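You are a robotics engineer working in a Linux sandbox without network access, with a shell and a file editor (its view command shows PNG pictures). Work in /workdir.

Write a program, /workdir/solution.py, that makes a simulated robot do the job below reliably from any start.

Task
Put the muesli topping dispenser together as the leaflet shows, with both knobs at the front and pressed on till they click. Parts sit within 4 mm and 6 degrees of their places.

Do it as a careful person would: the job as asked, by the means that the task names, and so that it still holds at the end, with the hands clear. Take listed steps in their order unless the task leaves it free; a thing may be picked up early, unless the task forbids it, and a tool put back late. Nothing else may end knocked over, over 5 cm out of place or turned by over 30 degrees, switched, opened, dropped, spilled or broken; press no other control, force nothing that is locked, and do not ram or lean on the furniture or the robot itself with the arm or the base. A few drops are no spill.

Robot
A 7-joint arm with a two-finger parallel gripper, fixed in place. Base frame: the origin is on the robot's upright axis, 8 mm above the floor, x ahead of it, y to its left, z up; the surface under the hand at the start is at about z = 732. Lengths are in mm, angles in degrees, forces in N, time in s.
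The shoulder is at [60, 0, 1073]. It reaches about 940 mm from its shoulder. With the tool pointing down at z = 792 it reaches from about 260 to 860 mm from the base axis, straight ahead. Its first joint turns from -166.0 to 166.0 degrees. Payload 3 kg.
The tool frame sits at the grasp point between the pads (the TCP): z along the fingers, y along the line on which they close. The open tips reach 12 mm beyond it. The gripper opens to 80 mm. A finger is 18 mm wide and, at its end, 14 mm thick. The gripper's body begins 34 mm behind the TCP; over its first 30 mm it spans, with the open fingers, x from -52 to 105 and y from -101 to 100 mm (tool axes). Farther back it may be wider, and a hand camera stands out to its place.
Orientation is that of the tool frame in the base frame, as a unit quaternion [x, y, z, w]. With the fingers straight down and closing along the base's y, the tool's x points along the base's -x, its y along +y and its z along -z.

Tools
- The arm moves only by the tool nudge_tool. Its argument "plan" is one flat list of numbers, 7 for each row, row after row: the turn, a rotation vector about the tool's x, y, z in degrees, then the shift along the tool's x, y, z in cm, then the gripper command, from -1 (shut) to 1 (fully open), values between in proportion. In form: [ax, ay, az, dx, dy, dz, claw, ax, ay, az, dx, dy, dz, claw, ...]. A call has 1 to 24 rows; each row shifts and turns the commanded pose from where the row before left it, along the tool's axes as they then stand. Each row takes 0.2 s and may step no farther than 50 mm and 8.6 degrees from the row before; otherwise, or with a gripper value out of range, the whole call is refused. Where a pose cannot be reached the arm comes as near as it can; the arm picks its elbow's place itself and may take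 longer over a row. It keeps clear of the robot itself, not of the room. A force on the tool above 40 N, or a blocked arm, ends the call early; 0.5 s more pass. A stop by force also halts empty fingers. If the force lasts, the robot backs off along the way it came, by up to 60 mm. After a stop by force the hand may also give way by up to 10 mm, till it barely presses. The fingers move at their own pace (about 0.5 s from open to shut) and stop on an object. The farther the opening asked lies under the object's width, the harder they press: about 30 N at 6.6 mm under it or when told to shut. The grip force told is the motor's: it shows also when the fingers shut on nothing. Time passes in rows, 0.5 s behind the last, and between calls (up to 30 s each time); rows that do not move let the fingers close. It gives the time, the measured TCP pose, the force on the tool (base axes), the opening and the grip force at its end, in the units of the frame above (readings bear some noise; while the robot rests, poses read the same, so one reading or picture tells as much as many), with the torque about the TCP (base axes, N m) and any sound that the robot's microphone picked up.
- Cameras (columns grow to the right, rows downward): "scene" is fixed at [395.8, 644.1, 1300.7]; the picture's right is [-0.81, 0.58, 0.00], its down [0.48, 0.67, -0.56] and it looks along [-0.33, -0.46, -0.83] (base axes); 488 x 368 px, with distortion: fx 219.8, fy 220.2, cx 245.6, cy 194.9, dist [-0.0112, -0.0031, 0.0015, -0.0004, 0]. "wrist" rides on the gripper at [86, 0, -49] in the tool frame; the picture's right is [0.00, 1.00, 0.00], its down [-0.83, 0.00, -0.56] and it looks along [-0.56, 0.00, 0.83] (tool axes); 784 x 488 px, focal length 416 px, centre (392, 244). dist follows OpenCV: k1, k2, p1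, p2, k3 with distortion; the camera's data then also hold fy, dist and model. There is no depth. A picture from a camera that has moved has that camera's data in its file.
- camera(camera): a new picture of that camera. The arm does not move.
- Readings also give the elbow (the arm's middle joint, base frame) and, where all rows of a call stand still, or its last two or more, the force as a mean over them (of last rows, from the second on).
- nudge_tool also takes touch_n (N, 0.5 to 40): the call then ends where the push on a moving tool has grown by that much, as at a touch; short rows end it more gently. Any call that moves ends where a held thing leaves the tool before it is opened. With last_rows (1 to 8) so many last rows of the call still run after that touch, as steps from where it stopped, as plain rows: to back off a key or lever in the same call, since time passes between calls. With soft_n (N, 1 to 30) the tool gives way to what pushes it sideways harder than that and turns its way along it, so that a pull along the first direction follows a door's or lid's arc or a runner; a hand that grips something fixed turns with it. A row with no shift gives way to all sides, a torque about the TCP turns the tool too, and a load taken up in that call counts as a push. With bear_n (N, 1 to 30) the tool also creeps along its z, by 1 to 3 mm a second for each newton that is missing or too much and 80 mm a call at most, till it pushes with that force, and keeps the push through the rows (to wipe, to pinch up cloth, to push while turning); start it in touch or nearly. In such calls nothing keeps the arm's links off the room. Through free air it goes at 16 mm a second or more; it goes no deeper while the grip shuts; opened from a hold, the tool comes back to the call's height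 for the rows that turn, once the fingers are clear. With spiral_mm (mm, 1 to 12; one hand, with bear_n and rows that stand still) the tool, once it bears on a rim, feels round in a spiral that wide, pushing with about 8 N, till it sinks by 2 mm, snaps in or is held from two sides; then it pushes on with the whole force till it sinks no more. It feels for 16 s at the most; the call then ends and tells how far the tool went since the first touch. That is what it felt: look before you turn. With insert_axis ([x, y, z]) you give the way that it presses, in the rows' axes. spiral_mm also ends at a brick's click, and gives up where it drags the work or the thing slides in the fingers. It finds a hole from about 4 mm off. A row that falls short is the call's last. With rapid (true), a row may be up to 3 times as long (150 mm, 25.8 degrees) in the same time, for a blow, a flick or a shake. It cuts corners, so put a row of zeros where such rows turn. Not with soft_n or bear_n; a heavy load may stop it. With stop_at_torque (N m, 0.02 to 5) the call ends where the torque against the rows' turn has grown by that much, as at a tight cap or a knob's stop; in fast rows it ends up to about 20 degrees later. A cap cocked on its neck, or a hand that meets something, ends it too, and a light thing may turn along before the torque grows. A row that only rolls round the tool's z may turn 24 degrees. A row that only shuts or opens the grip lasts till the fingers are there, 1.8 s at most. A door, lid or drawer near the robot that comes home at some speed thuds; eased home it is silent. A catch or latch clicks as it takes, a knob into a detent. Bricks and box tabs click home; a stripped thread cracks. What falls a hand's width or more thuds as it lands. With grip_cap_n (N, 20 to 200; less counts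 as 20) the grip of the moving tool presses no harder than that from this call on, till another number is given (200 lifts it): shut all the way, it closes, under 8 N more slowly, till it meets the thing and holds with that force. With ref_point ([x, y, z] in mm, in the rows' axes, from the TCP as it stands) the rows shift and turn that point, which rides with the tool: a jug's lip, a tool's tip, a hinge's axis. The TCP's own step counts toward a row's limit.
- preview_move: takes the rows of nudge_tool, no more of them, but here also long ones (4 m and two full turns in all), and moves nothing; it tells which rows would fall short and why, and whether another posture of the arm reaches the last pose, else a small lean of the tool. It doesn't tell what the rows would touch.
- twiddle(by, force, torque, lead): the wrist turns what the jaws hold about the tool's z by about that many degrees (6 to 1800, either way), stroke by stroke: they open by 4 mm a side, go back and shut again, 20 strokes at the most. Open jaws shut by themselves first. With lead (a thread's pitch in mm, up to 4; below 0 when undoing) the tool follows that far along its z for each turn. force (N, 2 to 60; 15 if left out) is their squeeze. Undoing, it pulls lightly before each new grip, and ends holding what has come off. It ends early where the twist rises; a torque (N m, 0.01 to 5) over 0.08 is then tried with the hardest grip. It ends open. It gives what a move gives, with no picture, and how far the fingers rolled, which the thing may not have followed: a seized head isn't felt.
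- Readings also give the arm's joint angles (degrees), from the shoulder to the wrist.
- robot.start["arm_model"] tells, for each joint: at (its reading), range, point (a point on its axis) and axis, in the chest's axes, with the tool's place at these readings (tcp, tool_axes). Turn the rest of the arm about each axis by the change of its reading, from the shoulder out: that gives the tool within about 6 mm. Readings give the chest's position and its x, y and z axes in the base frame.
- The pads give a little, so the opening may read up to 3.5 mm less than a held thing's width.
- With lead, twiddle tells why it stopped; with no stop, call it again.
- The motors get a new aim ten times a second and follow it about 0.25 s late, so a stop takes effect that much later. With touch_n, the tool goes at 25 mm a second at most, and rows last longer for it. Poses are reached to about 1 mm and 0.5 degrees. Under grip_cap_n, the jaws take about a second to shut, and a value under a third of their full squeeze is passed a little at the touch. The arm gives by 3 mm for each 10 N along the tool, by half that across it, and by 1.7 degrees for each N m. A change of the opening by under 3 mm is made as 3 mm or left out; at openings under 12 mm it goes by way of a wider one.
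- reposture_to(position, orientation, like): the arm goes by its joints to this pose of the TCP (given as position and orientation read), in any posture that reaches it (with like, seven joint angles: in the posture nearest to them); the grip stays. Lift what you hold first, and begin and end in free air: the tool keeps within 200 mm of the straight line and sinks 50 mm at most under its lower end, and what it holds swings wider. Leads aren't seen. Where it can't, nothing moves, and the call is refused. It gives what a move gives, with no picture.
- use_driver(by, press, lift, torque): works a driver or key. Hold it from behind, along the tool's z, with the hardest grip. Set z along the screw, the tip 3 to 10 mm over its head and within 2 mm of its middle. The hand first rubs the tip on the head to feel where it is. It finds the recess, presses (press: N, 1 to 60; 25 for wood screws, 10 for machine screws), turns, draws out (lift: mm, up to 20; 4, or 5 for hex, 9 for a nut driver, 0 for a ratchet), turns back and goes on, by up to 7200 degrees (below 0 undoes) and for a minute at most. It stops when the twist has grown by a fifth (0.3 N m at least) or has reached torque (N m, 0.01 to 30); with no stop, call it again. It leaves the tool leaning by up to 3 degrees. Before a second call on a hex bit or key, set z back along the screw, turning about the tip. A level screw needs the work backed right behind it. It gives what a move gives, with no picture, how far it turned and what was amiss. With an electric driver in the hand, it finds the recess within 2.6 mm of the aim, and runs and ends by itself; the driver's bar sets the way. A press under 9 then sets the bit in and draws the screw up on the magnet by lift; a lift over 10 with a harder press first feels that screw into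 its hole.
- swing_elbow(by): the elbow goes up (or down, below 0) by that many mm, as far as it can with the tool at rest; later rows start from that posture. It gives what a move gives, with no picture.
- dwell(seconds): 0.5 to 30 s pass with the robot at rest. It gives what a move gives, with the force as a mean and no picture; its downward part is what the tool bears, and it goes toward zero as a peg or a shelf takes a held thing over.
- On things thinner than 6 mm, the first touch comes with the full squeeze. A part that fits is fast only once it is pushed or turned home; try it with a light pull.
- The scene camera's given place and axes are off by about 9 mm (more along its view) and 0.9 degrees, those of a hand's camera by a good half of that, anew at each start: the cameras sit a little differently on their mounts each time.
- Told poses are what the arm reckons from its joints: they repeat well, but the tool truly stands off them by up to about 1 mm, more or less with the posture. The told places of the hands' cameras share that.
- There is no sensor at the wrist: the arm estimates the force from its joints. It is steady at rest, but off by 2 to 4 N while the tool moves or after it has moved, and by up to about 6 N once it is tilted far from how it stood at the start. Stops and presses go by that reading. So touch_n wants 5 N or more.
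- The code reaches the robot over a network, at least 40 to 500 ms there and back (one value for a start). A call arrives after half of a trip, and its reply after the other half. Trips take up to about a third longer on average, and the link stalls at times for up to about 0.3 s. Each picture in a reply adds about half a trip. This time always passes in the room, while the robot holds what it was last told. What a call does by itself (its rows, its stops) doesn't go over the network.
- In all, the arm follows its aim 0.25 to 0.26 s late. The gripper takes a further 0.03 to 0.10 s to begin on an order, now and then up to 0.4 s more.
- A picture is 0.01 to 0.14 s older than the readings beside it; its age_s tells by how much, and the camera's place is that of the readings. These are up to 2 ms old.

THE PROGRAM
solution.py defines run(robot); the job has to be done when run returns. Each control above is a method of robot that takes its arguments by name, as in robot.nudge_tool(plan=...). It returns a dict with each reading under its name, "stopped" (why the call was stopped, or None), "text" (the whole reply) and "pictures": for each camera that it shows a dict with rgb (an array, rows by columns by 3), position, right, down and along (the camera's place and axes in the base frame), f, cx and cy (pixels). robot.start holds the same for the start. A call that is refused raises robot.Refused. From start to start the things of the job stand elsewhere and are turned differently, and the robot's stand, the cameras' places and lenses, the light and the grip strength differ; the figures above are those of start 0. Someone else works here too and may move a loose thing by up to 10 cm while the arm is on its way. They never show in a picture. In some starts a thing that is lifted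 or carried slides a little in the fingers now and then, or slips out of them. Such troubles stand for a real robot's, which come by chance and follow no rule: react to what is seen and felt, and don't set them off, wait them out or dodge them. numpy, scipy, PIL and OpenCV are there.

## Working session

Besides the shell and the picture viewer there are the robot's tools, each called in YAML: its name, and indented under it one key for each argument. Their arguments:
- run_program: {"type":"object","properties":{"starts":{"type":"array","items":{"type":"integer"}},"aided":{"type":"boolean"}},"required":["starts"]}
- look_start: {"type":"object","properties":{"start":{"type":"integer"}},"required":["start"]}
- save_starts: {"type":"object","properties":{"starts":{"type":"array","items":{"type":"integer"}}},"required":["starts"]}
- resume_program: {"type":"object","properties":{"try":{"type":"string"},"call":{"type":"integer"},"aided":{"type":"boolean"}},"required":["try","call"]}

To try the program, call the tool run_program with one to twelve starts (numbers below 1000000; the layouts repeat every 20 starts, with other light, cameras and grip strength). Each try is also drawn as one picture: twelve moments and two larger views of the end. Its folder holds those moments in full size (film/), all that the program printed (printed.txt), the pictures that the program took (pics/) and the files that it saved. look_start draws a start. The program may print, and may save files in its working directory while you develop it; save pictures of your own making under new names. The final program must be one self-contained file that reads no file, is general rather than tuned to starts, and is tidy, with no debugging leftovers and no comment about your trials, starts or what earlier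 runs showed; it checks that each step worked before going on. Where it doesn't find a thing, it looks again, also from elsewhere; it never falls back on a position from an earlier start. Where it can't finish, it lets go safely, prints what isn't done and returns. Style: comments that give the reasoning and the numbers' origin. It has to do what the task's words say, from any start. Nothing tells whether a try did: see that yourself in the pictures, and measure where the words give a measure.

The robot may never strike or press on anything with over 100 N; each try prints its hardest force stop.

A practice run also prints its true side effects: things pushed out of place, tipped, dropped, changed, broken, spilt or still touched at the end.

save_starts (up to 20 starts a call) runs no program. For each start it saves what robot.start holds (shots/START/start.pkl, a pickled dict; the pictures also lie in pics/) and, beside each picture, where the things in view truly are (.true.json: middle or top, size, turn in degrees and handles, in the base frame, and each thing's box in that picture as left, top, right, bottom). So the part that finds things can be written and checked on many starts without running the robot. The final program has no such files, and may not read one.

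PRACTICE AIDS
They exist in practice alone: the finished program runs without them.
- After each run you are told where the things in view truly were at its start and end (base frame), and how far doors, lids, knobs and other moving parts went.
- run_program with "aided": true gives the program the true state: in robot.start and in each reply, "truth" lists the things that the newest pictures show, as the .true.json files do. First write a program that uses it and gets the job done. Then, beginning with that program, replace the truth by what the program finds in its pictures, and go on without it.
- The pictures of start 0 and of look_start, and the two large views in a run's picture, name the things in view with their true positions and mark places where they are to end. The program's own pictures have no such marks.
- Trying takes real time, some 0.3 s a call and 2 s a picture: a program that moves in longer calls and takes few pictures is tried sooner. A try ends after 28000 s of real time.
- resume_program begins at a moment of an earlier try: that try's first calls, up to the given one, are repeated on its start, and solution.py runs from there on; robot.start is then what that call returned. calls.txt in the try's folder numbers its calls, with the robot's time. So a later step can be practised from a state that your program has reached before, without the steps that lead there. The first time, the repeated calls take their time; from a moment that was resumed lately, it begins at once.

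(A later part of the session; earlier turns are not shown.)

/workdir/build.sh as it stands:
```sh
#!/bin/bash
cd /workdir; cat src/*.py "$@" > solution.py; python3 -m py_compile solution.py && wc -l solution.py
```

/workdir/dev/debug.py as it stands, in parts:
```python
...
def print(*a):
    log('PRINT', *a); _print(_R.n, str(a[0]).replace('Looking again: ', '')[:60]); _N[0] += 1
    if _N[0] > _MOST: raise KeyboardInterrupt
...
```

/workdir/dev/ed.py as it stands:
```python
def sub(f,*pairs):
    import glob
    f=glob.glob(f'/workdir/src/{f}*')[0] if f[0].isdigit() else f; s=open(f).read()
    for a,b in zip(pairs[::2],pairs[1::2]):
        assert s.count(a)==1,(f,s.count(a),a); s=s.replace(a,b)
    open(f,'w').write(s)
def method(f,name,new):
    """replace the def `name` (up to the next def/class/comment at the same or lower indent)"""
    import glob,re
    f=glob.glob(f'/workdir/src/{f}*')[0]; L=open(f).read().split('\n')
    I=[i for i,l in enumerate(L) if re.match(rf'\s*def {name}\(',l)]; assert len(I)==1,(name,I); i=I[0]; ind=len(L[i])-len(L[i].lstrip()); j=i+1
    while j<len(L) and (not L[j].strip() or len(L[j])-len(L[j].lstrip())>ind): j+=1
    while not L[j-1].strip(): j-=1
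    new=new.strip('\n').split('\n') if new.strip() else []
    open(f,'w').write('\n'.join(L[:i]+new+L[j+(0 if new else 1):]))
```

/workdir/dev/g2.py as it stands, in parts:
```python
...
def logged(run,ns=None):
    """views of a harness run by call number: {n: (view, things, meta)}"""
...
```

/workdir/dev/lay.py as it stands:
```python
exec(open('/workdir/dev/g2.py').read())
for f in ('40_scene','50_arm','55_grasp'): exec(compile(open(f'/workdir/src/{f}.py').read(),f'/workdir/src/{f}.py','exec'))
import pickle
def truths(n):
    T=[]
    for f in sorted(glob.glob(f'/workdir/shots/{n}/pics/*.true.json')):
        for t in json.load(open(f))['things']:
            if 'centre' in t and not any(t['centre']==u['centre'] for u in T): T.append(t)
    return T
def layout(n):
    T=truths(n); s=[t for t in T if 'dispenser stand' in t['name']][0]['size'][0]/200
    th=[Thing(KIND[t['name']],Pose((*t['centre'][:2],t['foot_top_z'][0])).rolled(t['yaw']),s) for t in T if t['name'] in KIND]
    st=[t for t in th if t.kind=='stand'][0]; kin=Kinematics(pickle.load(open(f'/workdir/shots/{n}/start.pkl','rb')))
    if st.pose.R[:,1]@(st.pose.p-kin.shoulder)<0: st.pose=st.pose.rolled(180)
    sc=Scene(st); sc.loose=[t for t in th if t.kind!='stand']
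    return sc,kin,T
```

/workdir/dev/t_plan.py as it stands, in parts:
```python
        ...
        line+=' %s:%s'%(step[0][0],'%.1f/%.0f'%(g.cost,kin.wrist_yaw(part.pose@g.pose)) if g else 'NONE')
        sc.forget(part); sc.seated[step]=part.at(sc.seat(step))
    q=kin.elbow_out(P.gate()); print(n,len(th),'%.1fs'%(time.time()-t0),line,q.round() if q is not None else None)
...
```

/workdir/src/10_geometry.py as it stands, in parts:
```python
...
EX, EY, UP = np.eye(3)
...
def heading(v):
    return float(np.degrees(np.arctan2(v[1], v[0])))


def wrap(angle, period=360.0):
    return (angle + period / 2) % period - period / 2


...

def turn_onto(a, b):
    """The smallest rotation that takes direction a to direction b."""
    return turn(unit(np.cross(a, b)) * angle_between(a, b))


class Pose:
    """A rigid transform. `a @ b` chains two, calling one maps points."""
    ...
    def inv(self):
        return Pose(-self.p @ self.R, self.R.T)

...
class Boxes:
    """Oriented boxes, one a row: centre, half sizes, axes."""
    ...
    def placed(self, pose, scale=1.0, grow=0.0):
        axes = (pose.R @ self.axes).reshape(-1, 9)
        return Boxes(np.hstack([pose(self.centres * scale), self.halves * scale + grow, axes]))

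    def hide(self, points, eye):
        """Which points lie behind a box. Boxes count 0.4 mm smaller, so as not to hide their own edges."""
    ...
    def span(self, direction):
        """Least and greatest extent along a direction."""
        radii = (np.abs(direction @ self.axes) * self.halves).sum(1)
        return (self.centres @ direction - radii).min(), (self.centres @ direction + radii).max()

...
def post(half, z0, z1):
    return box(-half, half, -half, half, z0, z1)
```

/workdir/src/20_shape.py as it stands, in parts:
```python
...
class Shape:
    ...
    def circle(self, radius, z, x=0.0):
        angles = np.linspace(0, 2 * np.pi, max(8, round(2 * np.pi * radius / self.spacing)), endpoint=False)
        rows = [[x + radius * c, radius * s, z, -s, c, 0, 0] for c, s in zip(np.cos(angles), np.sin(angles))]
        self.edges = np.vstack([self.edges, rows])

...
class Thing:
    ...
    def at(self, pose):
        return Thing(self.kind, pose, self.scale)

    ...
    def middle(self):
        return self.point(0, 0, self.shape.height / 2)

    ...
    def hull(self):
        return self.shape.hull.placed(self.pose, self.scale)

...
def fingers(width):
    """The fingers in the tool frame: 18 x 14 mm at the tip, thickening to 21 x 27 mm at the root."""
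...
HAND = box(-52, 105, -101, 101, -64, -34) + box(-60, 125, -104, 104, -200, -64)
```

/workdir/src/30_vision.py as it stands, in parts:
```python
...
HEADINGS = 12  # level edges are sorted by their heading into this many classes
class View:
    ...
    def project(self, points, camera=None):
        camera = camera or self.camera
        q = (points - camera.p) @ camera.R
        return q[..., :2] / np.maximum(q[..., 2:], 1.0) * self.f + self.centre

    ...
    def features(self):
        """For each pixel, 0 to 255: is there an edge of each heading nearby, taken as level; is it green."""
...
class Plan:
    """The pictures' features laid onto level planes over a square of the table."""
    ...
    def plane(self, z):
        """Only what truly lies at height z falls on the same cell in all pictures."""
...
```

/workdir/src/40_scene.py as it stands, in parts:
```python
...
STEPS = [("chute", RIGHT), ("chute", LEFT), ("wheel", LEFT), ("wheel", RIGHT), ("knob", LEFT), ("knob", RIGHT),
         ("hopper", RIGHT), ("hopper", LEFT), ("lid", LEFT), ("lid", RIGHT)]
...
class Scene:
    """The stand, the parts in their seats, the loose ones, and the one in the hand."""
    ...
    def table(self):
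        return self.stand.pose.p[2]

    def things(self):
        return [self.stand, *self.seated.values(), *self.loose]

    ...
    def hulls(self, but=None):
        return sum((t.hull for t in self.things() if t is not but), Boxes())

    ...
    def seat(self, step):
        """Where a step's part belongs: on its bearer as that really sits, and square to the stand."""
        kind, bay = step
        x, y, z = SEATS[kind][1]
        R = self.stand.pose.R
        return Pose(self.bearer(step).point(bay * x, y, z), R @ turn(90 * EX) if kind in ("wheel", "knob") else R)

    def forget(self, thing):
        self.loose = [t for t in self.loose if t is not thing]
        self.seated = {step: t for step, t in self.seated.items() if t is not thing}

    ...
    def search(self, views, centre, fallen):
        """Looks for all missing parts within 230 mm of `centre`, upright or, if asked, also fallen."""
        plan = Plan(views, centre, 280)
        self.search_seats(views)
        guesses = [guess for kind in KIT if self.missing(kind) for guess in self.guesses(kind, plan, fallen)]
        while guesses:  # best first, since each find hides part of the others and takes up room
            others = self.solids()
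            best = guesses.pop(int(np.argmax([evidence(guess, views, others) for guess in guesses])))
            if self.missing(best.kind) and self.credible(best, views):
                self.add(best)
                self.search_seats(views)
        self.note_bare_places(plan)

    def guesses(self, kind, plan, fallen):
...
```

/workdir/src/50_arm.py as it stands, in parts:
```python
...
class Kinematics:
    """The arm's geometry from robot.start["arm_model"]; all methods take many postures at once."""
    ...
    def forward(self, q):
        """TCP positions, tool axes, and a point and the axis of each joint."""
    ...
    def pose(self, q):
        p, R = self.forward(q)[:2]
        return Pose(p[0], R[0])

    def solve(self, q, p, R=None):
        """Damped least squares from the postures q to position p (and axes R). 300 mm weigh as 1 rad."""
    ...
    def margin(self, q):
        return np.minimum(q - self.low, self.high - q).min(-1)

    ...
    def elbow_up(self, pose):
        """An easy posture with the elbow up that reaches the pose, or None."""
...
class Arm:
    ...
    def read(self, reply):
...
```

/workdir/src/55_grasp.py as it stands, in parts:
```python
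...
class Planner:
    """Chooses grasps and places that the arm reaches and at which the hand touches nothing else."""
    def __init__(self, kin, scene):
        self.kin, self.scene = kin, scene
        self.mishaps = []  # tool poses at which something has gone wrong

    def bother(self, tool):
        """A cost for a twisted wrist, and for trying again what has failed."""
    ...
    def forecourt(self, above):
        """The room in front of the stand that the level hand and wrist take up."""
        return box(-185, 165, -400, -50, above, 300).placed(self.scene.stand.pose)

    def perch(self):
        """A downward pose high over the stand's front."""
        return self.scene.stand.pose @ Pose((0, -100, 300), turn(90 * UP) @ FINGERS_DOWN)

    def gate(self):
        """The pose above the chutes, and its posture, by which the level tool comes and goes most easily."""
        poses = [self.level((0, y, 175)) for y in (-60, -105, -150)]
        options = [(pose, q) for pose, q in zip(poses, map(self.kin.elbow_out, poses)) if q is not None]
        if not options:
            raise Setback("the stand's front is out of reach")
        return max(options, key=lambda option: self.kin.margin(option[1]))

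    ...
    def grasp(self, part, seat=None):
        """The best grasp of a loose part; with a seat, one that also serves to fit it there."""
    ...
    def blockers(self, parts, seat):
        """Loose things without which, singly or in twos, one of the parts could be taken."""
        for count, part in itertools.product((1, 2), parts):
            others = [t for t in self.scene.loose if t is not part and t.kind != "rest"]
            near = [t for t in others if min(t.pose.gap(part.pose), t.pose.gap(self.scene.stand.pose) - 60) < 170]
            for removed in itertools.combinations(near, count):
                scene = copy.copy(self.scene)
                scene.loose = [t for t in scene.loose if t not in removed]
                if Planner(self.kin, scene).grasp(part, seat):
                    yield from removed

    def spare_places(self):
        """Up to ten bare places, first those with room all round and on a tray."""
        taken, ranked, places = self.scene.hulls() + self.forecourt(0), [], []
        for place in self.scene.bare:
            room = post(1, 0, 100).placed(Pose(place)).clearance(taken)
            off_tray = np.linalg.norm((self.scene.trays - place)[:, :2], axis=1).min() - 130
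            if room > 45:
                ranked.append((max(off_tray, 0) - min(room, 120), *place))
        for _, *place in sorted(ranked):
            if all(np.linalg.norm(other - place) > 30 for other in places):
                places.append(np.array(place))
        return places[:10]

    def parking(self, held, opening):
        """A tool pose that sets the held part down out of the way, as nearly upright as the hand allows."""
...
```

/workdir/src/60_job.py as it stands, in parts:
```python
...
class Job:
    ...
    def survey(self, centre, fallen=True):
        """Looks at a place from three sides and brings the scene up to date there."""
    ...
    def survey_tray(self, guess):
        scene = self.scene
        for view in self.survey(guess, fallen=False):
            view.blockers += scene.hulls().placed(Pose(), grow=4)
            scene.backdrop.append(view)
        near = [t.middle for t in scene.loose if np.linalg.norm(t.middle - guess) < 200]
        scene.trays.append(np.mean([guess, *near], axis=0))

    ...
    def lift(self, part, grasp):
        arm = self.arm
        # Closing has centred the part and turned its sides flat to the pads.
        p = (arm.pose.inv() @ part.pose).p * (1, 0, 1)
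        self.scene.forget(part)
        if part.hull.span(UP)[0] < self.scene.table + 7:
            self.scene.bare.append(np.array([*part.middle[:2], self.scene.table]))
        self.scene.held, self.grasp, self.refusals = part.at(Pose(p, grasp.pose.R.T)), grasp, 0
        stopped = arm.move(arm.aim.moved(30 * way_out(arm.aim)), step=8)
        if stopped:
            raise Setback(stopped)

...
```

```bash
cd /workdir && cat > dev/t_park.py <<'EOF'
exec(open('/workdir/dev/lay.py').read())
import os
def scene_of(r):
    f=f'/tmp/sc_{r}.pkl'
    if not os.path.exists(f):
        m=json.load(open(f'runs/{r}/meta.json')); i=[k for k,x in enumerate(m) if 'things' in x][0]; L=list(logged(r,[x['n'] for x in m[i:i+6]]).values())
        st=L[0][1][0]; sc=Scene(st)
        for k,side in enumerate((1,-1)):
            g=st.pose((300*side,0,0)); sc.search([v for v,_,_ in L[3*k:3*k+3]],g+30*UP,False); sc.trays.append(np.mean([g,*[t.middle for t in sc.loose if np.linalg.norm(t.middle-g)<200]],0))
        pickle.dump(([(t.kind,t.pose.p,t.pose.R,t.scale) for t in sc.things()],sc.bare,sc.trays),open(f,'wb'))
    th,bare,trays=pickle.load(open(f,'rb')); th=[Thing(k,Pose(p,R),s) for k,p,R,s in th]
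    sc=Scene(th[0]); sc.loose=th[1:]; sc.bare=bare; sc.trays=trays
    return sc,Kinematics(pickle.load(open(f'shots/{int(r[9:])%20}/start.pkl','rb')))
if __name__=='__main__' and sys.argv[0].endswith('t_park.py'):
  for r in sys.argv[1:]:
    sc,kin=scene_of(r); st=sc.stand; P=Planner(kin,sc); t0=time.time(); I=st.pose.inv()
    print(r,[(t.kind,I(t.middle)[:2].round().tolist(),round(wrap(heading((I@t.pose).R[:,0]),t.shape.period))) for t in sc.loose],'trays',I(sc.trays)[:,:2].round().tolist(),'shoulder',I(kin.shoulder).round())
    print('%d bare %d'%(len(sc.loose),len(sc.bare)),end='')
    for step in STEPS:
        for it in range(5):
            parts=sorted((t for t in sc.loose if t.kind==step[0]),key=lambda t:t.pose.p[2]+.02*np.linalg.norm(t.middle-kin.shoulder)); seat=sc.seat(step)
            for part in parts:
                g=P.grasp(part,seat)
                if g: break
            if not g:
                part,g=next((p,P.grasp(p)) for p in P.blockers(parts,seat) if P.grasp(p)); sc.forget(part); sc.bare.append(np.array([*part.middle[:2],sc.table])); was=I(part.middle)[:2]
                T=P.parking(part.at(g.pose.inv()),g.opening); part=part.at(T@g.pose.inv()); part.pose.p[2]+=4; sc.loose.append(part); print(' park(%s %.0f %.0f -> %.0f %.0f)'%(part.kind,*was,*I(part.middle)[:2]),end=''); continue
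            print(' %s%.1f'%(step[0][0],g.cost),end=''); sc.forget(part); sc.bare.append(np.array([*part.middle[:2],sc.table])); sc.seated[step]=part.at(seat); break
        else: break
    print(' %.0fs'%(time.time()-t0),'gate',kin.margin(P.gate()[1]).round())
EOF
python3 dev/t_park.py 018_start4 021_start10 021_start8 021_start33
```

```text
018_start4 [('lid', [341.0, 87.0], 4), ('rest', [294.0, -12.0], 5), ('lid', [231.0, 80.0], 5), ('wheel', [345.0, -8.0], 4), ('knob', [246.0, -113.0], -3), ('wheel', [243.0, -16.0], 5), ('knob', [357.0, -104.0], -3), ('chute', [-248.0, -45.0], -10), ('chute', [-344.0, -85.0], 6), ('hopper', [-339.0, -13.0], -6), ('hopper', [-235.0, 49.0], 6)] trays [[295.0, -11.0], [-293.0, -19.0]] shoulder [   5. -608.  334.]
11 bare 11 c1.3 park(hopper -339 -13 -> -339 -13) park(hopper -235 49 -> -235 49) park(hopper -339 -13 -> -339 -13) park(hopper -235 49 -> -235 49) park(hopper -339 -13 -> -339 -13) 1s gate 15.0
021_start10 [('rest', [331.0, -17.0], -4), ('lid', [288.0, 80.0], -4), ('wheel', [282.0, -14.0], -4), ('lid', [389.0, 74.0], -4), ('wheel', [331.0, -78.0], 8), ('knob', [375.0, -115.0], -13), ('knob', [274.0, -108.0], 2), ('chute', [-223.0, -15.0], 17), ('chute', [-324.0, -90.0], 74), ('hopper', [-305.0, 17.0], 4), ('hopper', [-244.0, 53.0], 9)] trays [[321.0, -22.0], [-279.0, -7.0]] shoulder [ -80. -628.  336.]
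11 bare 27 c1.0 park(hopper -305 17 -> -324 -90) park(hopper -244 53 -> 158 22) c1.0 w0.0 w0.0 k0.0 k0.0 h0.0 h0.7 l1.3 l0.7 2s gate 13.0
021_start8 [('wheel', [328.0, -10.0], 5), ('rest', [275.0, -15.0], 5), ('wheel', [221.0, -19.0], 5), ('lid', [213.0, 70.0], 5), ('lid', [320.0, 79.0], 5), ('knob', [336.0, -99.0], 5), ('knob', [229.0, -108.0], 15), ('chute', [-319.0, -76.0], -17), ('chute', [-227.0, -62.0], -2), ('hopper', [-257.0, 20.0], 35), ('hopper', [-362.0, 3.0], 3)] trays [[278.0, -13.0], [-293.0, -23.0]] shoulder [  91. -653.  327.]
11 bare 17 c1.7 c2.0 w0.0 w0.0 k0.0 k0.0 h0.0 h0.0 l1.3 l0.0 0s gate 18.0
021_start33 [('rest', [278.0, -26.0], 1), ('wheel', [327.0, -26.0], 1), ('lid', [325.0, 71.0], 1), ('lid', [228.0, 70.0], 1), ('wheel', [228.0, -27.0], 0), ('knob', [328.0, -123.0], -10), ('knob', [230.0, -124.0], -10), ('chute', [-231.0, -58.0], -53), ('chute', [-338.0, -66.0], -71), ('hopper', [-301.0, 11.0], -11), ('hopper', [-231.0, 33.0], -7)] trays [[280.0, -23.0], [-280.0, -16.0]] shoulder [  47. -456.  340.]
11 bare 25 c1.7 park(hopper -301 11 -> -349 -135) c2.0 w0.0 w0.0 k0.7 k0.0 h0.0 h0.0 l1.3 l0.0 1s gate 9.0
```

View /workdir/start0/pics/000_scene.png

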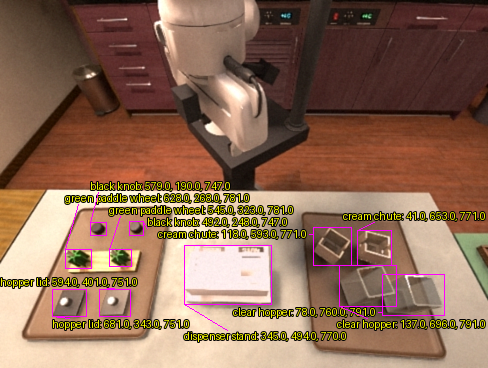

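```bash
cd /workdir && cat > /tmp/tb.py <<'EOF'
exec(open('/workdir/dev/lay.py').read())
ims=[]
for r in sys.argv[1:]:
    m=json.load(open(f'runs/{r}/meta.json')); i=[k for k,x in enumerate(m) if 'things' in x][0]; L=list(logged(r,[x['n'] for x in m[i:i+6]]).values())
    th,bare,trays=pickle.load(open(f'/tmp/sc_{r}.pkl','rb'))
    v=L[5][0]; im=v.rgb.copy()
    for b in bare: cv2.circle(im,tuple(np.round(v.project(b)).astype(int).tolist()),3,(255,0,0),-1)
    ims.append(im)
Image.fromarray(np.vstack([np.hstack(ims[:2]),np.hstack(ims[2:])])).save('/tmp/a.png')
EOF
python3 /tmp/tb.py 018_start4 021_start10 021_start8 021_start33
```

```text
(no output)
```

View /tmp/a.png

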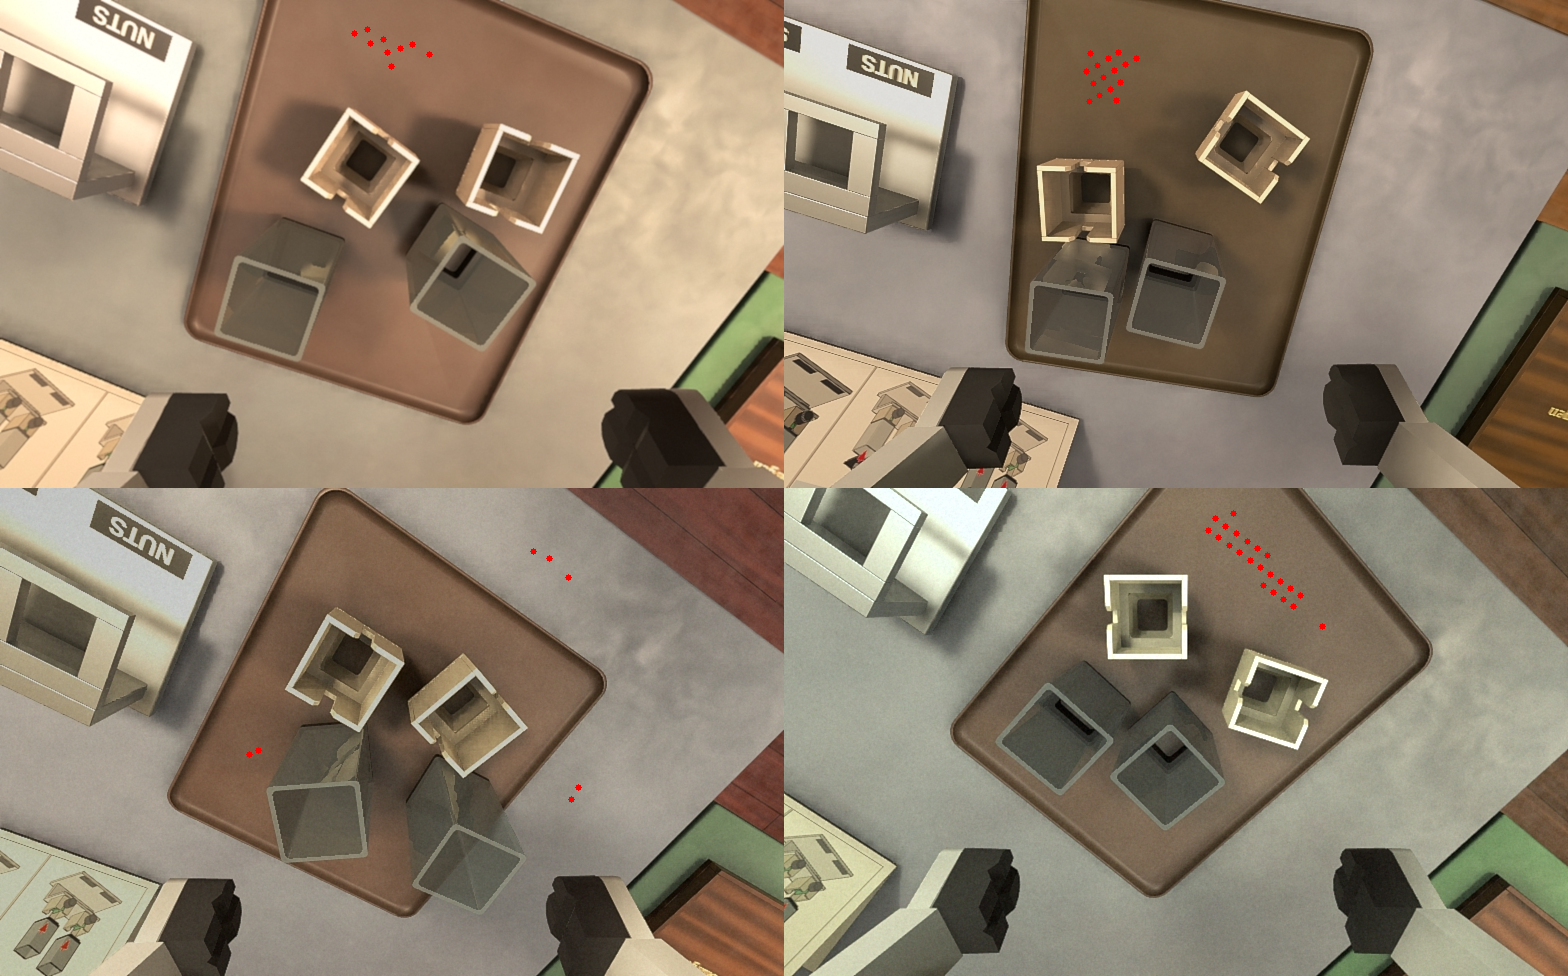

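```bash
cd /workdir && cat > /tmp/tb.py <<'EOF'
exec(open('/workdir/dev/lay.py').read())
ims=[]
for r in sys.argv[1:]:
    m=json.load(open(f'runs/{r}/meta.json')); i=[k for k,x in enumerate(m) if 'things' in x][0]; L=list(logged(r,[x['n'] for x in m[i:i+6]]).values())
    st=L[0][1][0]; plan=Plan([v for v,_,_ in L[3:6]],st.pose((-300,0,0)),280)
    E=plan.plane(st.pose.p[2])[:HEADINGS].max(0)
    edges = cv2.blur((E > 90).astype(np.float32), (7, 7)) > 0.3
    ims.append(np.vstack([E,255*edges.astype(np.uint8)]))
Image.fromarray(np.hstack(ims)).save('/tmp/a.png')
EOF
python3 /tmp/tb.py 018_start4 021_start10 021_start8 021_start33
```

```text
(no output)
```

View /tmp/a.png

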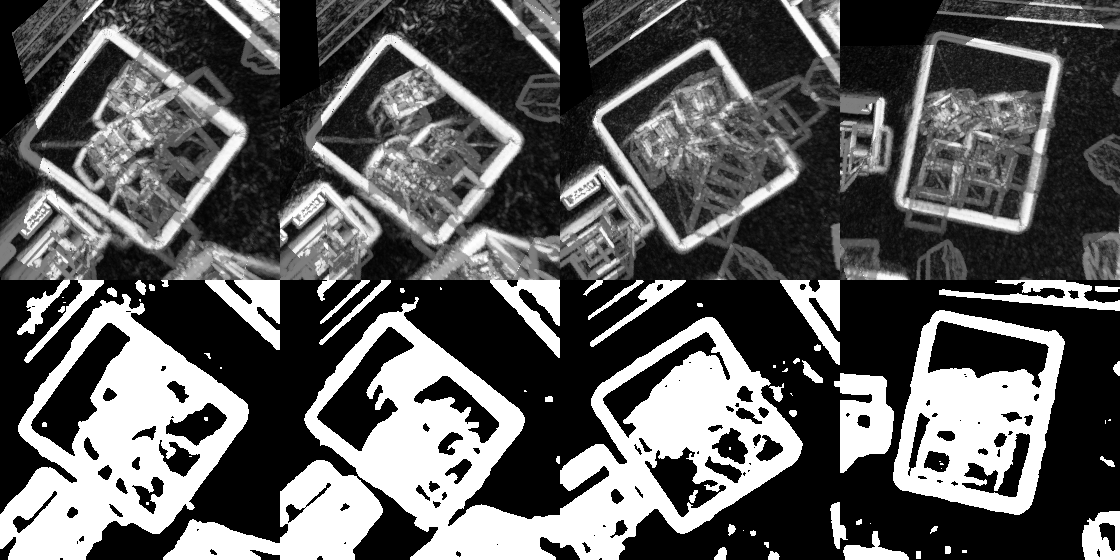

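```bash
cd /workdir && python3 - <<'EOF'
exec(open('dev/ed.py').read())
method('40','note_bare_places','''
    def note_bare_places(self, views, centre):
        """Places that have no edge within 32 mm, such as a tray's rim, apart from the edges of known things.

        Only places near parts count, which rules out the floor beyond the table.
        """
        cell, n = 4, 130
        places = np.array([(*centre[:2] + cell * (np.array(ij) - n / 2), self.table) for ij in np.ndindex(n, n)])
        known, edges, shown, inside = self.hulls().placed(Pose(), grow=6), 0, 0, 0
        for view in views:
            uv = view.project(places)
            u, v = np.clip(np.rint(uv), 0, view.size - 1).astype(int).T
            open_to_view = view.inside(uv) & ~(known + view.blockers).hide(places, view.camera.p)
            edges = edges + open_to_view * (view.features[v, u, :HEADINGS].max(1) / 255)
            shown, inside = shown + open_to_view, inside + view.inside(uv)
        taken = cv2.medianBlur(np.uint8((edges > 0.6 * shown) | (inside < 2)).reshape(n, n), 3)
        room = cv2.distanceTransform(1 - taken, cv2.DIST_L2, 5) * cell
        for place in places.reshape(n, n, 3)[::3, ::3][room[::3, ::3] > 32]:
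            if any(np.linalg.norm((t.middle - place)[:2]) < 130 for t in self.loose):
                self.bare.append(place)
''')
sub('40','        self.note_bare_places(plan)\n','')
sub('60','''        if part.hull.span(UP)[0] < self.scene.table + 7:
            self.scene.bare.append(np.array([*part.middle[:2], self.scene.table]))
''','',
'''        for view in self.survey(guess, fallen=False):
''','''        views = self.survey(guess, fallen=False)
        scene.note_bare_places(views, guess)
        for view in views:
''')
sub('dev/t_park.py',"sc.search([v for v,_,_ in L[3*k:3*k+3]],g+30*UP,False);","V=[v for v,_,_ in L[3*k:3*k+3]]; sc.search(V,g+30*UP,False); sc.note_bare_places(V,g);")
sub('55','''        self.mishaps = []  # tool poses at which something has gone wrong
''','''        self.mishaps = []  # tool poses at which something has gone wrong
        self.reserved = Boxes()  # room that is being cleared for the hand
''','''                if Planner(self.kin, scene).grasp(part, seat):
                    yield from removed
''','''                grasp = Planner(self.kin, scene).grasp(part, seat)
                if grasp:
                    self.reserved = (HAND + fingers(grasp.opening)).placed(part.pose @ grasp.pose)
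                    yield from removed
        self.reserved = Boxes()
''','''self.scene.hulls() + self.forecourt(0), [], []''','''self.scene.hulls() + self.forecourt(0) + self.reserved, [], []''',
'post(1, 0, 100)','post(1, 0, 125)')
EOF
rm /tmp/sc_*.pkl; python3 dev/t_park.py 018_start4 021_start10 021_start8 021_start33
cat > /tmp/tb.py <<'EOF'
exec(open('/workdir/dev/lay.py').read())
ims=[]
for r in sys.argv[1:]:
    m=json.load(open(f'runs/{r}/meta.json')); i=[k for k,x in enumerate(m) if 'things' in x][0]; L=list(logged(r,[x['n'] for x in m[i:i+6]]).values())
    th,bare,trays=pickle.load(open(f'/tmp/sc_{r}.pkl','rb'))
    v=L[5 if len(ims)<3 else 2][0]; im=v.rgb.copy()
    for b in bare: cv2.circle(im,tuple(np.round(v.project(b)).astype(int).tolist()),3,(255,0,0),-1)
    ims.append(im)
Image.fromarray(np.vstack([np.hstack(ims[:2]),np.hstack(ims[2:])])).resize((1100,685)).save('/tmp/a.png')
EOF
python3 /tmp/tb.py 018_start4 021_start10 021_start8 021_start33
```

```text
018_start4 [('lid', [341.0, 87.0], 4), ('rest', [294.0, -12.0], 5), ('lid', [231.0, 80.0], 5), ('wheel', [345.0, -8.0], 4), ('knob', [246.0, -113.0], -3), ('wheel', [243.0, -16.0], 5), ('knob', [357.0, -104.0], -3), ('chute', [-248.0, -45.0], -10), ('chute', [-344.0, -85.0], 6), ('hopper', [-339.0, -13.0], -6), ('hopper', [-235.0, 49.0], 6)] trays [[295.0, -11.0], [-293.0, -19.0]] shoulder [   5. -608.  334.]
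11 bare 383 c1.3 park(hopper -339 -13 -> -338 101) c0.0 w0.0 w0.0 k0.0 k0.0 h0.0 h0.0 l1.3 l0.0 1s gate 15.0
021_start10 [('rest', [331.0, -17.0], -4), ('lid', [288.0, 80.0], -4), ('wheel', [282.0, -14.0], -4), ('lid', [389.0, 74.0], -4), ('wheel', [331.0, -78.0], 8), ('knob', [375.0, -115.0], -13), ('knob', [274.0, -108.0], 2), ('chute', [-223.0, -15.0], 17), ('chute', [-324.0, -90.0], 74), ('hopper', [-305.0, 17.0], 4), ('hopper', [-244.0, 53.0], 9)] trays [[321.0, -22.0], [-279.0, -7.0]] shoulder [ -80. -628.  336.]
11 bare 248 c1.0 park(hopper -305 17 -> -338 89) c1.7 w0.0 w0.0 k0.0 k0.0 h0.0 h0.0 l1.3 l0.7 2s gate 13.0
021_start8 [('wheel', [328.0, -10.0], 5), ('rest', [275.0, -15.0], 5), ('wheel', [221.0, -19.0], 5), ('lid', [213.0, 70.0], 5), ('lid', [320.0, 79.0], 5), ('knob', [336.0, -99.0], 5), ('knob', [229.0, -108.0], 15), ('chute', [-319.0, -76.0], -17), ('chute', [-227.0, -62.0], -2), ('hopper', [-257.0, 20.0], 35), ('hopper', [-362.0, 3.0], 3)] trays [[278.0, -13.0], [-293.0, -23.0]] shoulder [  91. -653.  327.]
11 bare 544 c1.7 c2.0 w0.0 w0.0 k0.0 k0.0 h0.0 h0.0 l1.3 l0.0 1s gate 18.0
021_start33 [('rest', [278.0, -26.0], 1), ('wheel', [327.0, -26.0], 1), ('lid', [325.0, 71.0], 1), ('lid', [228.0, 70.0], 1), ('wheel', [228.0, -27.0], 0), ('knob', [328.0, -123.0], -10), ('knob', [230.0, -124.0], -10), ('chute', [-231.0, -58.0], -53), ('chute', [-338.0, -66.0], -71), ('hopper', [-301.0, 11.0], -11), ('hopper', [-231.0, 33.0], -7)] trays [[280.0, -23.0], [-280.0, -16.0]] shoulder [  47. -456.  340.]
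11 bare 540 c1.7 park(hopper -301 11 -> -360 95) c2.0 w0.0 w0.0 k0.7 k0.0 h0.0 h0.0 l1.3 l0.0 2s gate 9.0
```

View /tmp/a.png

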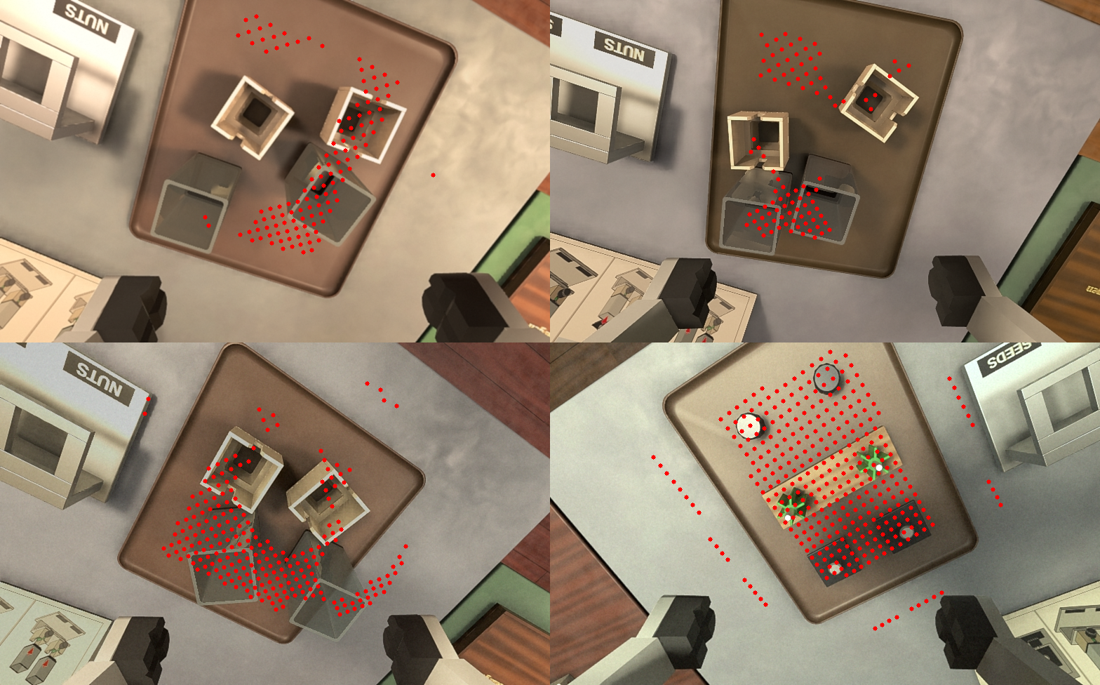

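```bash
cd /workdir && python3 - <<'EOF'
exec(open('dev/ed.py').read())
method('10','turn_onto','')
sub('dev/t_park.py',"sc.forget(part); sc.bare.append(np.array([*part.middle[:2],sc.table])); was","sc.forget(part); was","sc.forget(part); sc.bare.append(np.array([*part.middle[:2],sc.table])); sc.seated","sc.forget(part); sc.seated")
EOF
grep -n turn_onto src/*; sed -n 36,48p src/10_geometry.py; ./build.sh dev/debug.py
```

```text
def angle_between(a, b):
    return float(np.degrees(np.arccos(np.clip(unit(a) @ unit(b), -1, 1))))



class Pose:
    """A rigid transform. `a @ b` chains two, calling one maps points."""

    def __init__(self, p=(0, 0, 0), R=None):
        self.p = np.array(p, float)
        self.R = np.eye(3) if R is None else np.array(R, float)

1752 solution.py
```

run_program:
  starts: [33,1,8,0]
  aided: true

```text
start 33: the program ran to its end; ended at 410 s after 245 calls; force stops 0; side effects: md wheel0 is still touched; picture: runs/023_start33/film.png
truly, at the start (base frame, mm): cream chute middle [481.0, 351.0, 771.0], turned 14.0 degrees; green paddle wheel middle [473.0, -217.0, 781.0], turned -94.0 degrees; clear hopper middle [555.0, 308.0, 791.0], turned -16.0 degrees; hopper lid middle [570.0, -224.0, 751.0], turned -94.0 degrees; cream chute middle [481.0, 244.0, 771.0], turned 32.0 degrees; green paddle wheel middle [466.0, -315.0, 781.0], turned -94.0 degrees; clear hopper middle [571.0, 235.0, 791.0], turned -102.0 degrees; hopper lid middle [562.0, -322.0, 751.0], turned -94.0 degrees; black knob middle [376.0, -210.0, 748.0], turned 86.0 degrees; black knob middle [369.0, -307.0, 748.0], turned 86.0 degrees; chute tray middle [522.0, 300.0, 739.0], turned -102.0 degrees
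truly, at the end (base frame, mm): cream chute middle [519.0, -42.0, 821.0], turned -95.0 degrees; green paddle wheel middle [448.0, -10.0, 967.0], turned -52.0 degrees; clear hopper middle [645.0, 361.0, 791.0], turned -58.0 degrees; hopper lid middle [570.0, -224.0, 751.0], turned -94.0 degrees; cream chute middle [527.0, 57.0, 821.0], turned -95.0 degrees; clear hopper middle [571.0, 235.0, 791.0], turned -102.0 degrees; hopper lid middle [562.0, -322.0, 751.0], turned -94.0 degrees; dispenser stand middle [519.0, 8.0, 770.0], turned -95.0 degrees; wheel rest middle [469.0, -266.0, 745.0], turned -94.0 degrees; wheel tray middle [469.0, -266.0, 739.0], turned -94.0 degrees; chute tray middle [522.0, 300.0, 739.0], turned -102.0 degrees
151 no way into the next posture.
156 no way into the next posture.
161 no way into the next posture.
163 stopped in row 12: the held thing left the tool; the command
164 the wheel has slipped out.
230 no way into the next posture.
235 no way into the next posture.
CUT

start 1: the program ran to its end; ended at 274 s after 167 calls; force stops 0; side effects: md wheel0 is still touched; picture: runs/023_start1/film.png
truly, at the start (base frame, mm): cream chute middle [111.0, 594.0, 777.0], turned 23.0 degrees; green paddle wheel middle [522.0, 142.0, 781.0], turned -23.0 degrees; clear hopper middle [174.0, 660.0, 799.0], turned -41.0 degrees; hopper lid middle [592.0, 282.0, 755.0], turned -45.0 degrees; cream chute middle [165.0, 505.0, 777.0], turned 138.0 degrees; green paddle wheel middle [605.0, 141.0, 788.0], turned -45.0 degrees; clear hopper middle [220.0, 567.0, 799.0], turned -147.0 degrees; hopper lid middle [668.0, 204.0, 755.0], turned -45.0 degrees; black knob middle [464.0, 155.0, 751.0], turned 135.0 degrees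; black knob middle [541.0, 78.0, 751.0], turned 135.0 degrees; chute tray middle [183.0, 578.0, 741.0], turned -41.0 degrees; dispenser stand middle [392.0, 389.0, 777.0], turned -47.0 degrees
truly, at the end (base frame, mm): cream chute middle [358.0, 433.0, 832.0], turned 133.0 degrees; green paddle wheel middle [364.0, 326.0, 962.0], turned 65.0 degrees; clear hopper middle [174.0, 660.0, 799.0], turned -41.0 degrees; hopper lid middle [592.0, 282.0, 755.0], turned -45.0 degrees; cream chute middle [432.0, 353.0, 832.0], turned 133.0 degrees; green paddle wheel middle [605.0, 141.0, 788.0], turned -45.0 degrees; clear hopper middle [220.0, 567.0, 799.0], turned -147.0 degrees; hopper lid middle [668.0, 204.0, 755.0], turned -45.0 degrees; dispenser stand middle [392.0, 389.0, 777.0], turned -47.0 degrees; wheel rest middle [566.0, 180.0, 748.0], turned -45.0 degrees; wheel tray middle [566.0, 180.0, 741.0], turned -45.0 degrees; chute tray middle [183.0, 578.0, 741.0], turned -41.0 degrees; topping dispenser leaflet middle [620.0, 634.0, 864.0], turned -44.0 degrees
117 no way into the next posture.
123 no way into the next posture.
129 no way into the next posture.
135 no way into the next posture.
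141 no way into the next posture.
147 no way into the next posture.
153 no way into the next posture.
CUT

start 8: the program ran to its end; ended at 593 s after 402 calls; force stops 0; side effects: none; picture: runs/023_start8/film.png
truly, at the start (base frame, mm): cream chute middle [296.0, 667.0, 788.0], turned -72.0 degrees; green paddle wheel middle [653.0, 259.0, 798.0], turned -50.0 degrees; clear hopper middle [335.0, 748.0, 809.0], turned -142.0 degrees; hopper lid middle [721.0, 317.0, 766.0], turned -50.0 degrees; cream chute middle [360.0, 600.0, 788.0], turned -57.0 degrees; green paddle wheel middle [722.0, 177.0, 798.0], turned -50.0 degrees; clear hopper middle [409.0, 672.0, 809.0], turned -110.0 degrees; hopper lid middle [790.0, 235.0, 766.0], turned -50.0 degrees; black knob middle [585.0, 201.0, 762.0], turned 130.0 degrees; black knob middle [654.0, 119.0, 762.0], turned 130.0 degrees; dispenser stand middle [541.0, 450.0, 787.0], turned -55.0 degrees; wheel rest middle [687.0, 218.0, 759.0], turned -50.0 degrees
truly, at the end (base frame, mm): cream chute middle [515.0, 498.0, 842.0], turned 125.0 degrees; green paddle wheel middle [508.0, 493.0, 850.0], turned 125.0 degrees; clear hopper middle [516.0, 498.0, 929.0], turned -145.0 degrees; hopper lid middle [516.0, 499.0, 995.0], turned 35.0 degrees; cream chute middle [578.0, 410.0, 842.0], turned -55.0 degrees; green paddle wheel middle [570.0, 405.0, 850.0], turned 125.0 degrees; clear hopper middle [578.0, 410.0, 929.0], turned -145.0 degrees; hopper lid middle [578.0, 410.0, 995.0], turned -55.0 degrees; black knob middle [476.0, 471.0, 850.0], turned -55.0 degrees; black knob middle [539.0, 382.0, 850.0], turned -55.0 degrees; dispenser stand middle [541.0, 451.0, 787.0],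 turned -55.0 degrees; chute tray middle [375.0, 680.0, 752.0], turned -57.0 degrees
113 no way into the next posture.
154 no way into the next posture.
194 no way into the next posture.
245 no way into the next posture.
394 The dispenser is assembled and both knobs have clicked.

start 0: the program ran to its end; ended at 242 s after 163 calls; force stops 0; side effects: md wheel0 is still touched; picture: runs/023_start0/film.png
truly, at the start (base frame, mm): cream chute middle [41.0, 653.0, 771.0], turned -144.0 degrees; green paddle wheel middle [545.0, 323.0, 781.0], turned -34.0 degrees; clear hopper middle [78.0, 760.0, 791.0], turned -39.0 degrees; hopper lid middle [594.0, 401.0, 751.0], turned -34.0 degrees; cream chute middle [118.0, 593.0, 771.0], turned -165.0 degrees; green paddle wheel middle [628.0, 268.0, 781.0], turned -34.0 degrees; clear hopper middle [137.0, 696.0, 791.0], turned 63.0 degrees; hopper lid middle [681.0, 343.0, 751.0], turned -34.0 degrees; black knob middle [492.0, 248.0, 747.0], turned 146.0 degrees; black knob middle [579.0, 190.0, 747.0], turned 146.0 degrees; dispenser stand middle [345.0, 494.0, 770.0], turned -36.0 degrees
truly, at the end (base frame, mm): cream chute middle [308.0, 526.0, 821.0], turned -36.0 degrees; green paddle wheel middle [314.0, 407.0, 960.0], turned 11.0 degrees; clear hopper middle [78.0, 760.0, 791.0], turned -39.0 degrees; hopper lid middle [594.0, 401.0, 751.0], turned -34.0 degrees; cream chute middle [389.0, 467.0, 821.0], turned 144.0 degrees; green paddle wheel middle [628.0, 268.0, 781.0], turned -34.0 degrees; clear hopper middle [137.0, 696.0, 791.0], turned 63.0 degrees; hopper lid middle [681.0, 343.0, 751.0], turned -34.0 degrees; black knob middle [492.0, 248.0, 747.0], turned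 146.0 degrees; black knob middle [579.0, 190.0, 747.0], turned 146.0 degrees; dispenser stand middle [345.0, 494.0, 770.0], turned -36.0 degrees; wheel rest middle [586.0, 295.0, 744.0], turned -34.0 degrees; wheel tray middle [586.0, 295.0, 738.0], turned -34.0 degrees; chute tray middle [86.0, 679.0, 738.0], turned -39.0 degrees
113 no way into the next posture.
119 no way into the next posture.
125 no way into the next posture.
131 no way into the next posture.
137 no way into the next posture.
143 no way into the next posture.
149 no way into the next posture.
CUT
```

```bash
cd /workdir && for s in 33 1 8; do echo == $s; grep -E "REFUSED|reposture|level" runs/023_start$s/log.txt | head -9 | cut -c1-230; done; sed -n 108,122p runs/023_start1/calls.txt | cut -c1-420
```

```text
== 33
151 REFUSED reposture_to it found no way there; nothing moved
151 REFUSED reposture_to it found no way there; nothing moved
156 REFUSED reposture_to it found no way there; nothing moved
156 REFUSED reposture_to it found no way there; nothing moved
161 REFUSED reposture_to it found no way there; nothing moved
161 REFUSED reposture_to it found no way there; nothing moved
230 REFUSED reposture_to it found no way there; nothing moved
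230 REFUSED reposture_to it found no way there; nothing moved
235 REFUSED reposture_to it found no way there; nothing moved
== 1
115 REFUSED reposture_to it found no way there; nothing moved
117 REFUSED reposture_to it found no way there; nothing moved
122 REFUSED reposture_to it found no way there; nothing moved
123 REFUSED reposture_to it found no way there; nothing moved
128 REFUSED reposture_to it found no way there; nothing moved
129 REFUSED reposture_to it found no way there; nothing moved
134 REFUSED reposture_to it found no way there; nothing moved
135 REFUSED reposture_to it found no way there; nothing moved
140 REFUSED reposture_to it found no way there; nothing moved
== 8
112 REFUSED reposture_to it found no way there; nothing moved
113 REFUSED reposture_to it found no way there; nothing moved
133   reposture [ 42.4   3.6   2.2 117.8  -0.1  58.9   9.6]
149 REFUSED reposture_to it found no way there; nothing moved
154 REFUSED reposture_to it found no way there; nothing moved
174   reposture [ 43.5   3.5   1.2 117.9  -0.2  58.5  10. ]
190 REFUSED reposture_to it found no way there; nothing moved
194 REFUSED reposture_to it found no way there; nothing moved
202   level [ -58.7  -65.   122.1  129.3 -139.7   51.    34.7] margin 24 wrist [-103.9 -273.   176.9] bulge [  -5.4 -272.5  245.5] elbow [-207.3 -562.9  421. ]
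108 182.9 s camera
109 185.9 s nudge_tool
110 187.1 s nudge_tool
111 188.7 s nudge_tool
112 193.5 s nudge_tool
113 195.2 s nudge_tool
114 196.9 s reposture_to
115 198.6 s reposture_to
116 200.2 s reposture_to
117 201.6 s reposture_to
118 203.7 s dwell
119 207.4 s nudge_tool
120 209.0 s nudge_tool
121 210.7 s reposture_to
122 212.3 s reposture_to
```

```bash
cd /workdir && cat > /tmp/tl.py <<'EOF'
exec(open('/workdir/dev/lay.py').read())
np.set_printoptions(precision=0)
for n in (13,1,8):
    sc,kin,T=layout(n); P=Planner(kin,sc); goal,posture=P.gate(); perch=P.perch(); start=kin.elbow_up(perch); origin=perch.p
    print(n,start,posture)
    k=int(np.ceil(np.abs(posture-start).max()/30))
    for part in np.arange(0,k+1)/k:
        q=kin.solve(start+(posture-start)*part,origin+(goal.p-origin)*part)[0][0]; p,R,pts,ax=[x[0] for x in kin.forward(q)]
        print('  ',q,'elbow',pts[3],'wrist',pts[5],'tcp',p,'z',R[:,2]*100)
print(kin.low,kin.high)
EOF
python3 /tmp/tl.py; sed -n 107,135p runs/023_start8/calls.txt | tr '\n' ';'; cat dev/t_lev.py | head -30
```

```text
107 156.7 s nudge_tool;108 160.7 s nudge_tool;109 162.1 s nudge_tool;110 163.5 s reposture_to;111 164.9 s reposture_to;112 167.1 s reposture_to;113 168.3 s reposture_to;114 169.9 s dwell;115 172.9 s nudge_tool;116 173.9 s dwell;117 174.0 s camera;118 176.3 s nudge_tool;119 177.4 s dwell;120 177.4 s camera;121 179.2 s nudge_tool;122 183.1 s nudge_tool;123 183.9 s nudge_tool;124 184.9 s nudge_tool;125 187.2 s nudge_tool;126 188.3 s dwell;127 188.3 s camera;128 190.8 s nudge_tool;129 192.2 s reposture_to;130 193.9 s reposture_to;131 195.4 s reposture_to;132 196.9 s reposture_to;133 198.3 s reposture_to;134 201.5 s nudge_tool;135 202.8 s nudge_tool;exec(open('/workdir/dev/g2.py').read())
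for f in ('40_scene','50_arm','55_grasp'): exec(open(f'/workdir/src/{f}.py').read())
import pickle
kin=Kinematics(pickle.load(open(f'shots/0/start.pkl','rb')))
def layout(i):
    T=[t for f in glob.glob(f'shots/{i}/pics/*.true.json') for t in json.load(open(f))['things']]
    st=[t for t in T if 'stand' in t['name']]
    if st: return Pose((*st[0]['centre'][:2],st[0]['foot_top_z'][0])).rolled(st[0]['yaw'])
    for n in RUNS:
        if n%20==i: d=json.load(open(f'dev/calb{n}.json')); return Pose((d['x'],d['y'],d['z'])).rolled(d['yaw'])
if __name__=='__main__':
  print([(i,round(np.linalg.norm((S.p-kin.shoulder)[:2])),round(heading(S.R[:,1])-kin.bearing(S.p))) for i in range(20) if (S:=layout(i))])
  rng=np.random.default_rng(0); np.set_printoptions(precision=0)
  for r,dy in ((440,0),(460,-10),(520,10),(600,0),(690,0)):
    S=Pose((60+r,0,738)).rolled(-90+dy)
    for p in ((0,-40,100),(0,-100,115),(0,-40,200),(0,-100,200),(0,0,260)):
        g=S@Pose(p,turn(90*UP)@FINGERS_LEVEL); q,ok=kin.solve(rng.uniform(kin.low,kin.high,(500,7))*.8,g.p,g.R); h=kin.forward(q)[2][:,:,2]-738
        m=ok&(h[:,3]>180)&(h[:,4]>90); q=q[m]; h=h[m]; out=''
        for cls in (np.abs(q[:,4])>90,np.abs(q[:,4])<=90):
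            if cls.any(): k=kin.margin(q[cls]).argmax(); out+=' | %2.0f %s e%.0f'%(kin.margin(q[cls])[k],q[cls][k],h[cls][k,3])
        print(r,dy,p,out)
  print(kin.forward(np.zeros(7))[2],kin.forward(np.zeros(7))[0])Traceback (most recent call last):
  File "/tmp/tl.py", line 4, in <module>
    sc,kin,T=layout(n); P=Planner(kin,sc); goal,posture=P.gate(); perch=P.perch(); start=kin.elbow_up(perch); origin=perch.p
             ~~~~~~^^^
  File "<string>", line 11, in layout
IndexError: list index out of range
```

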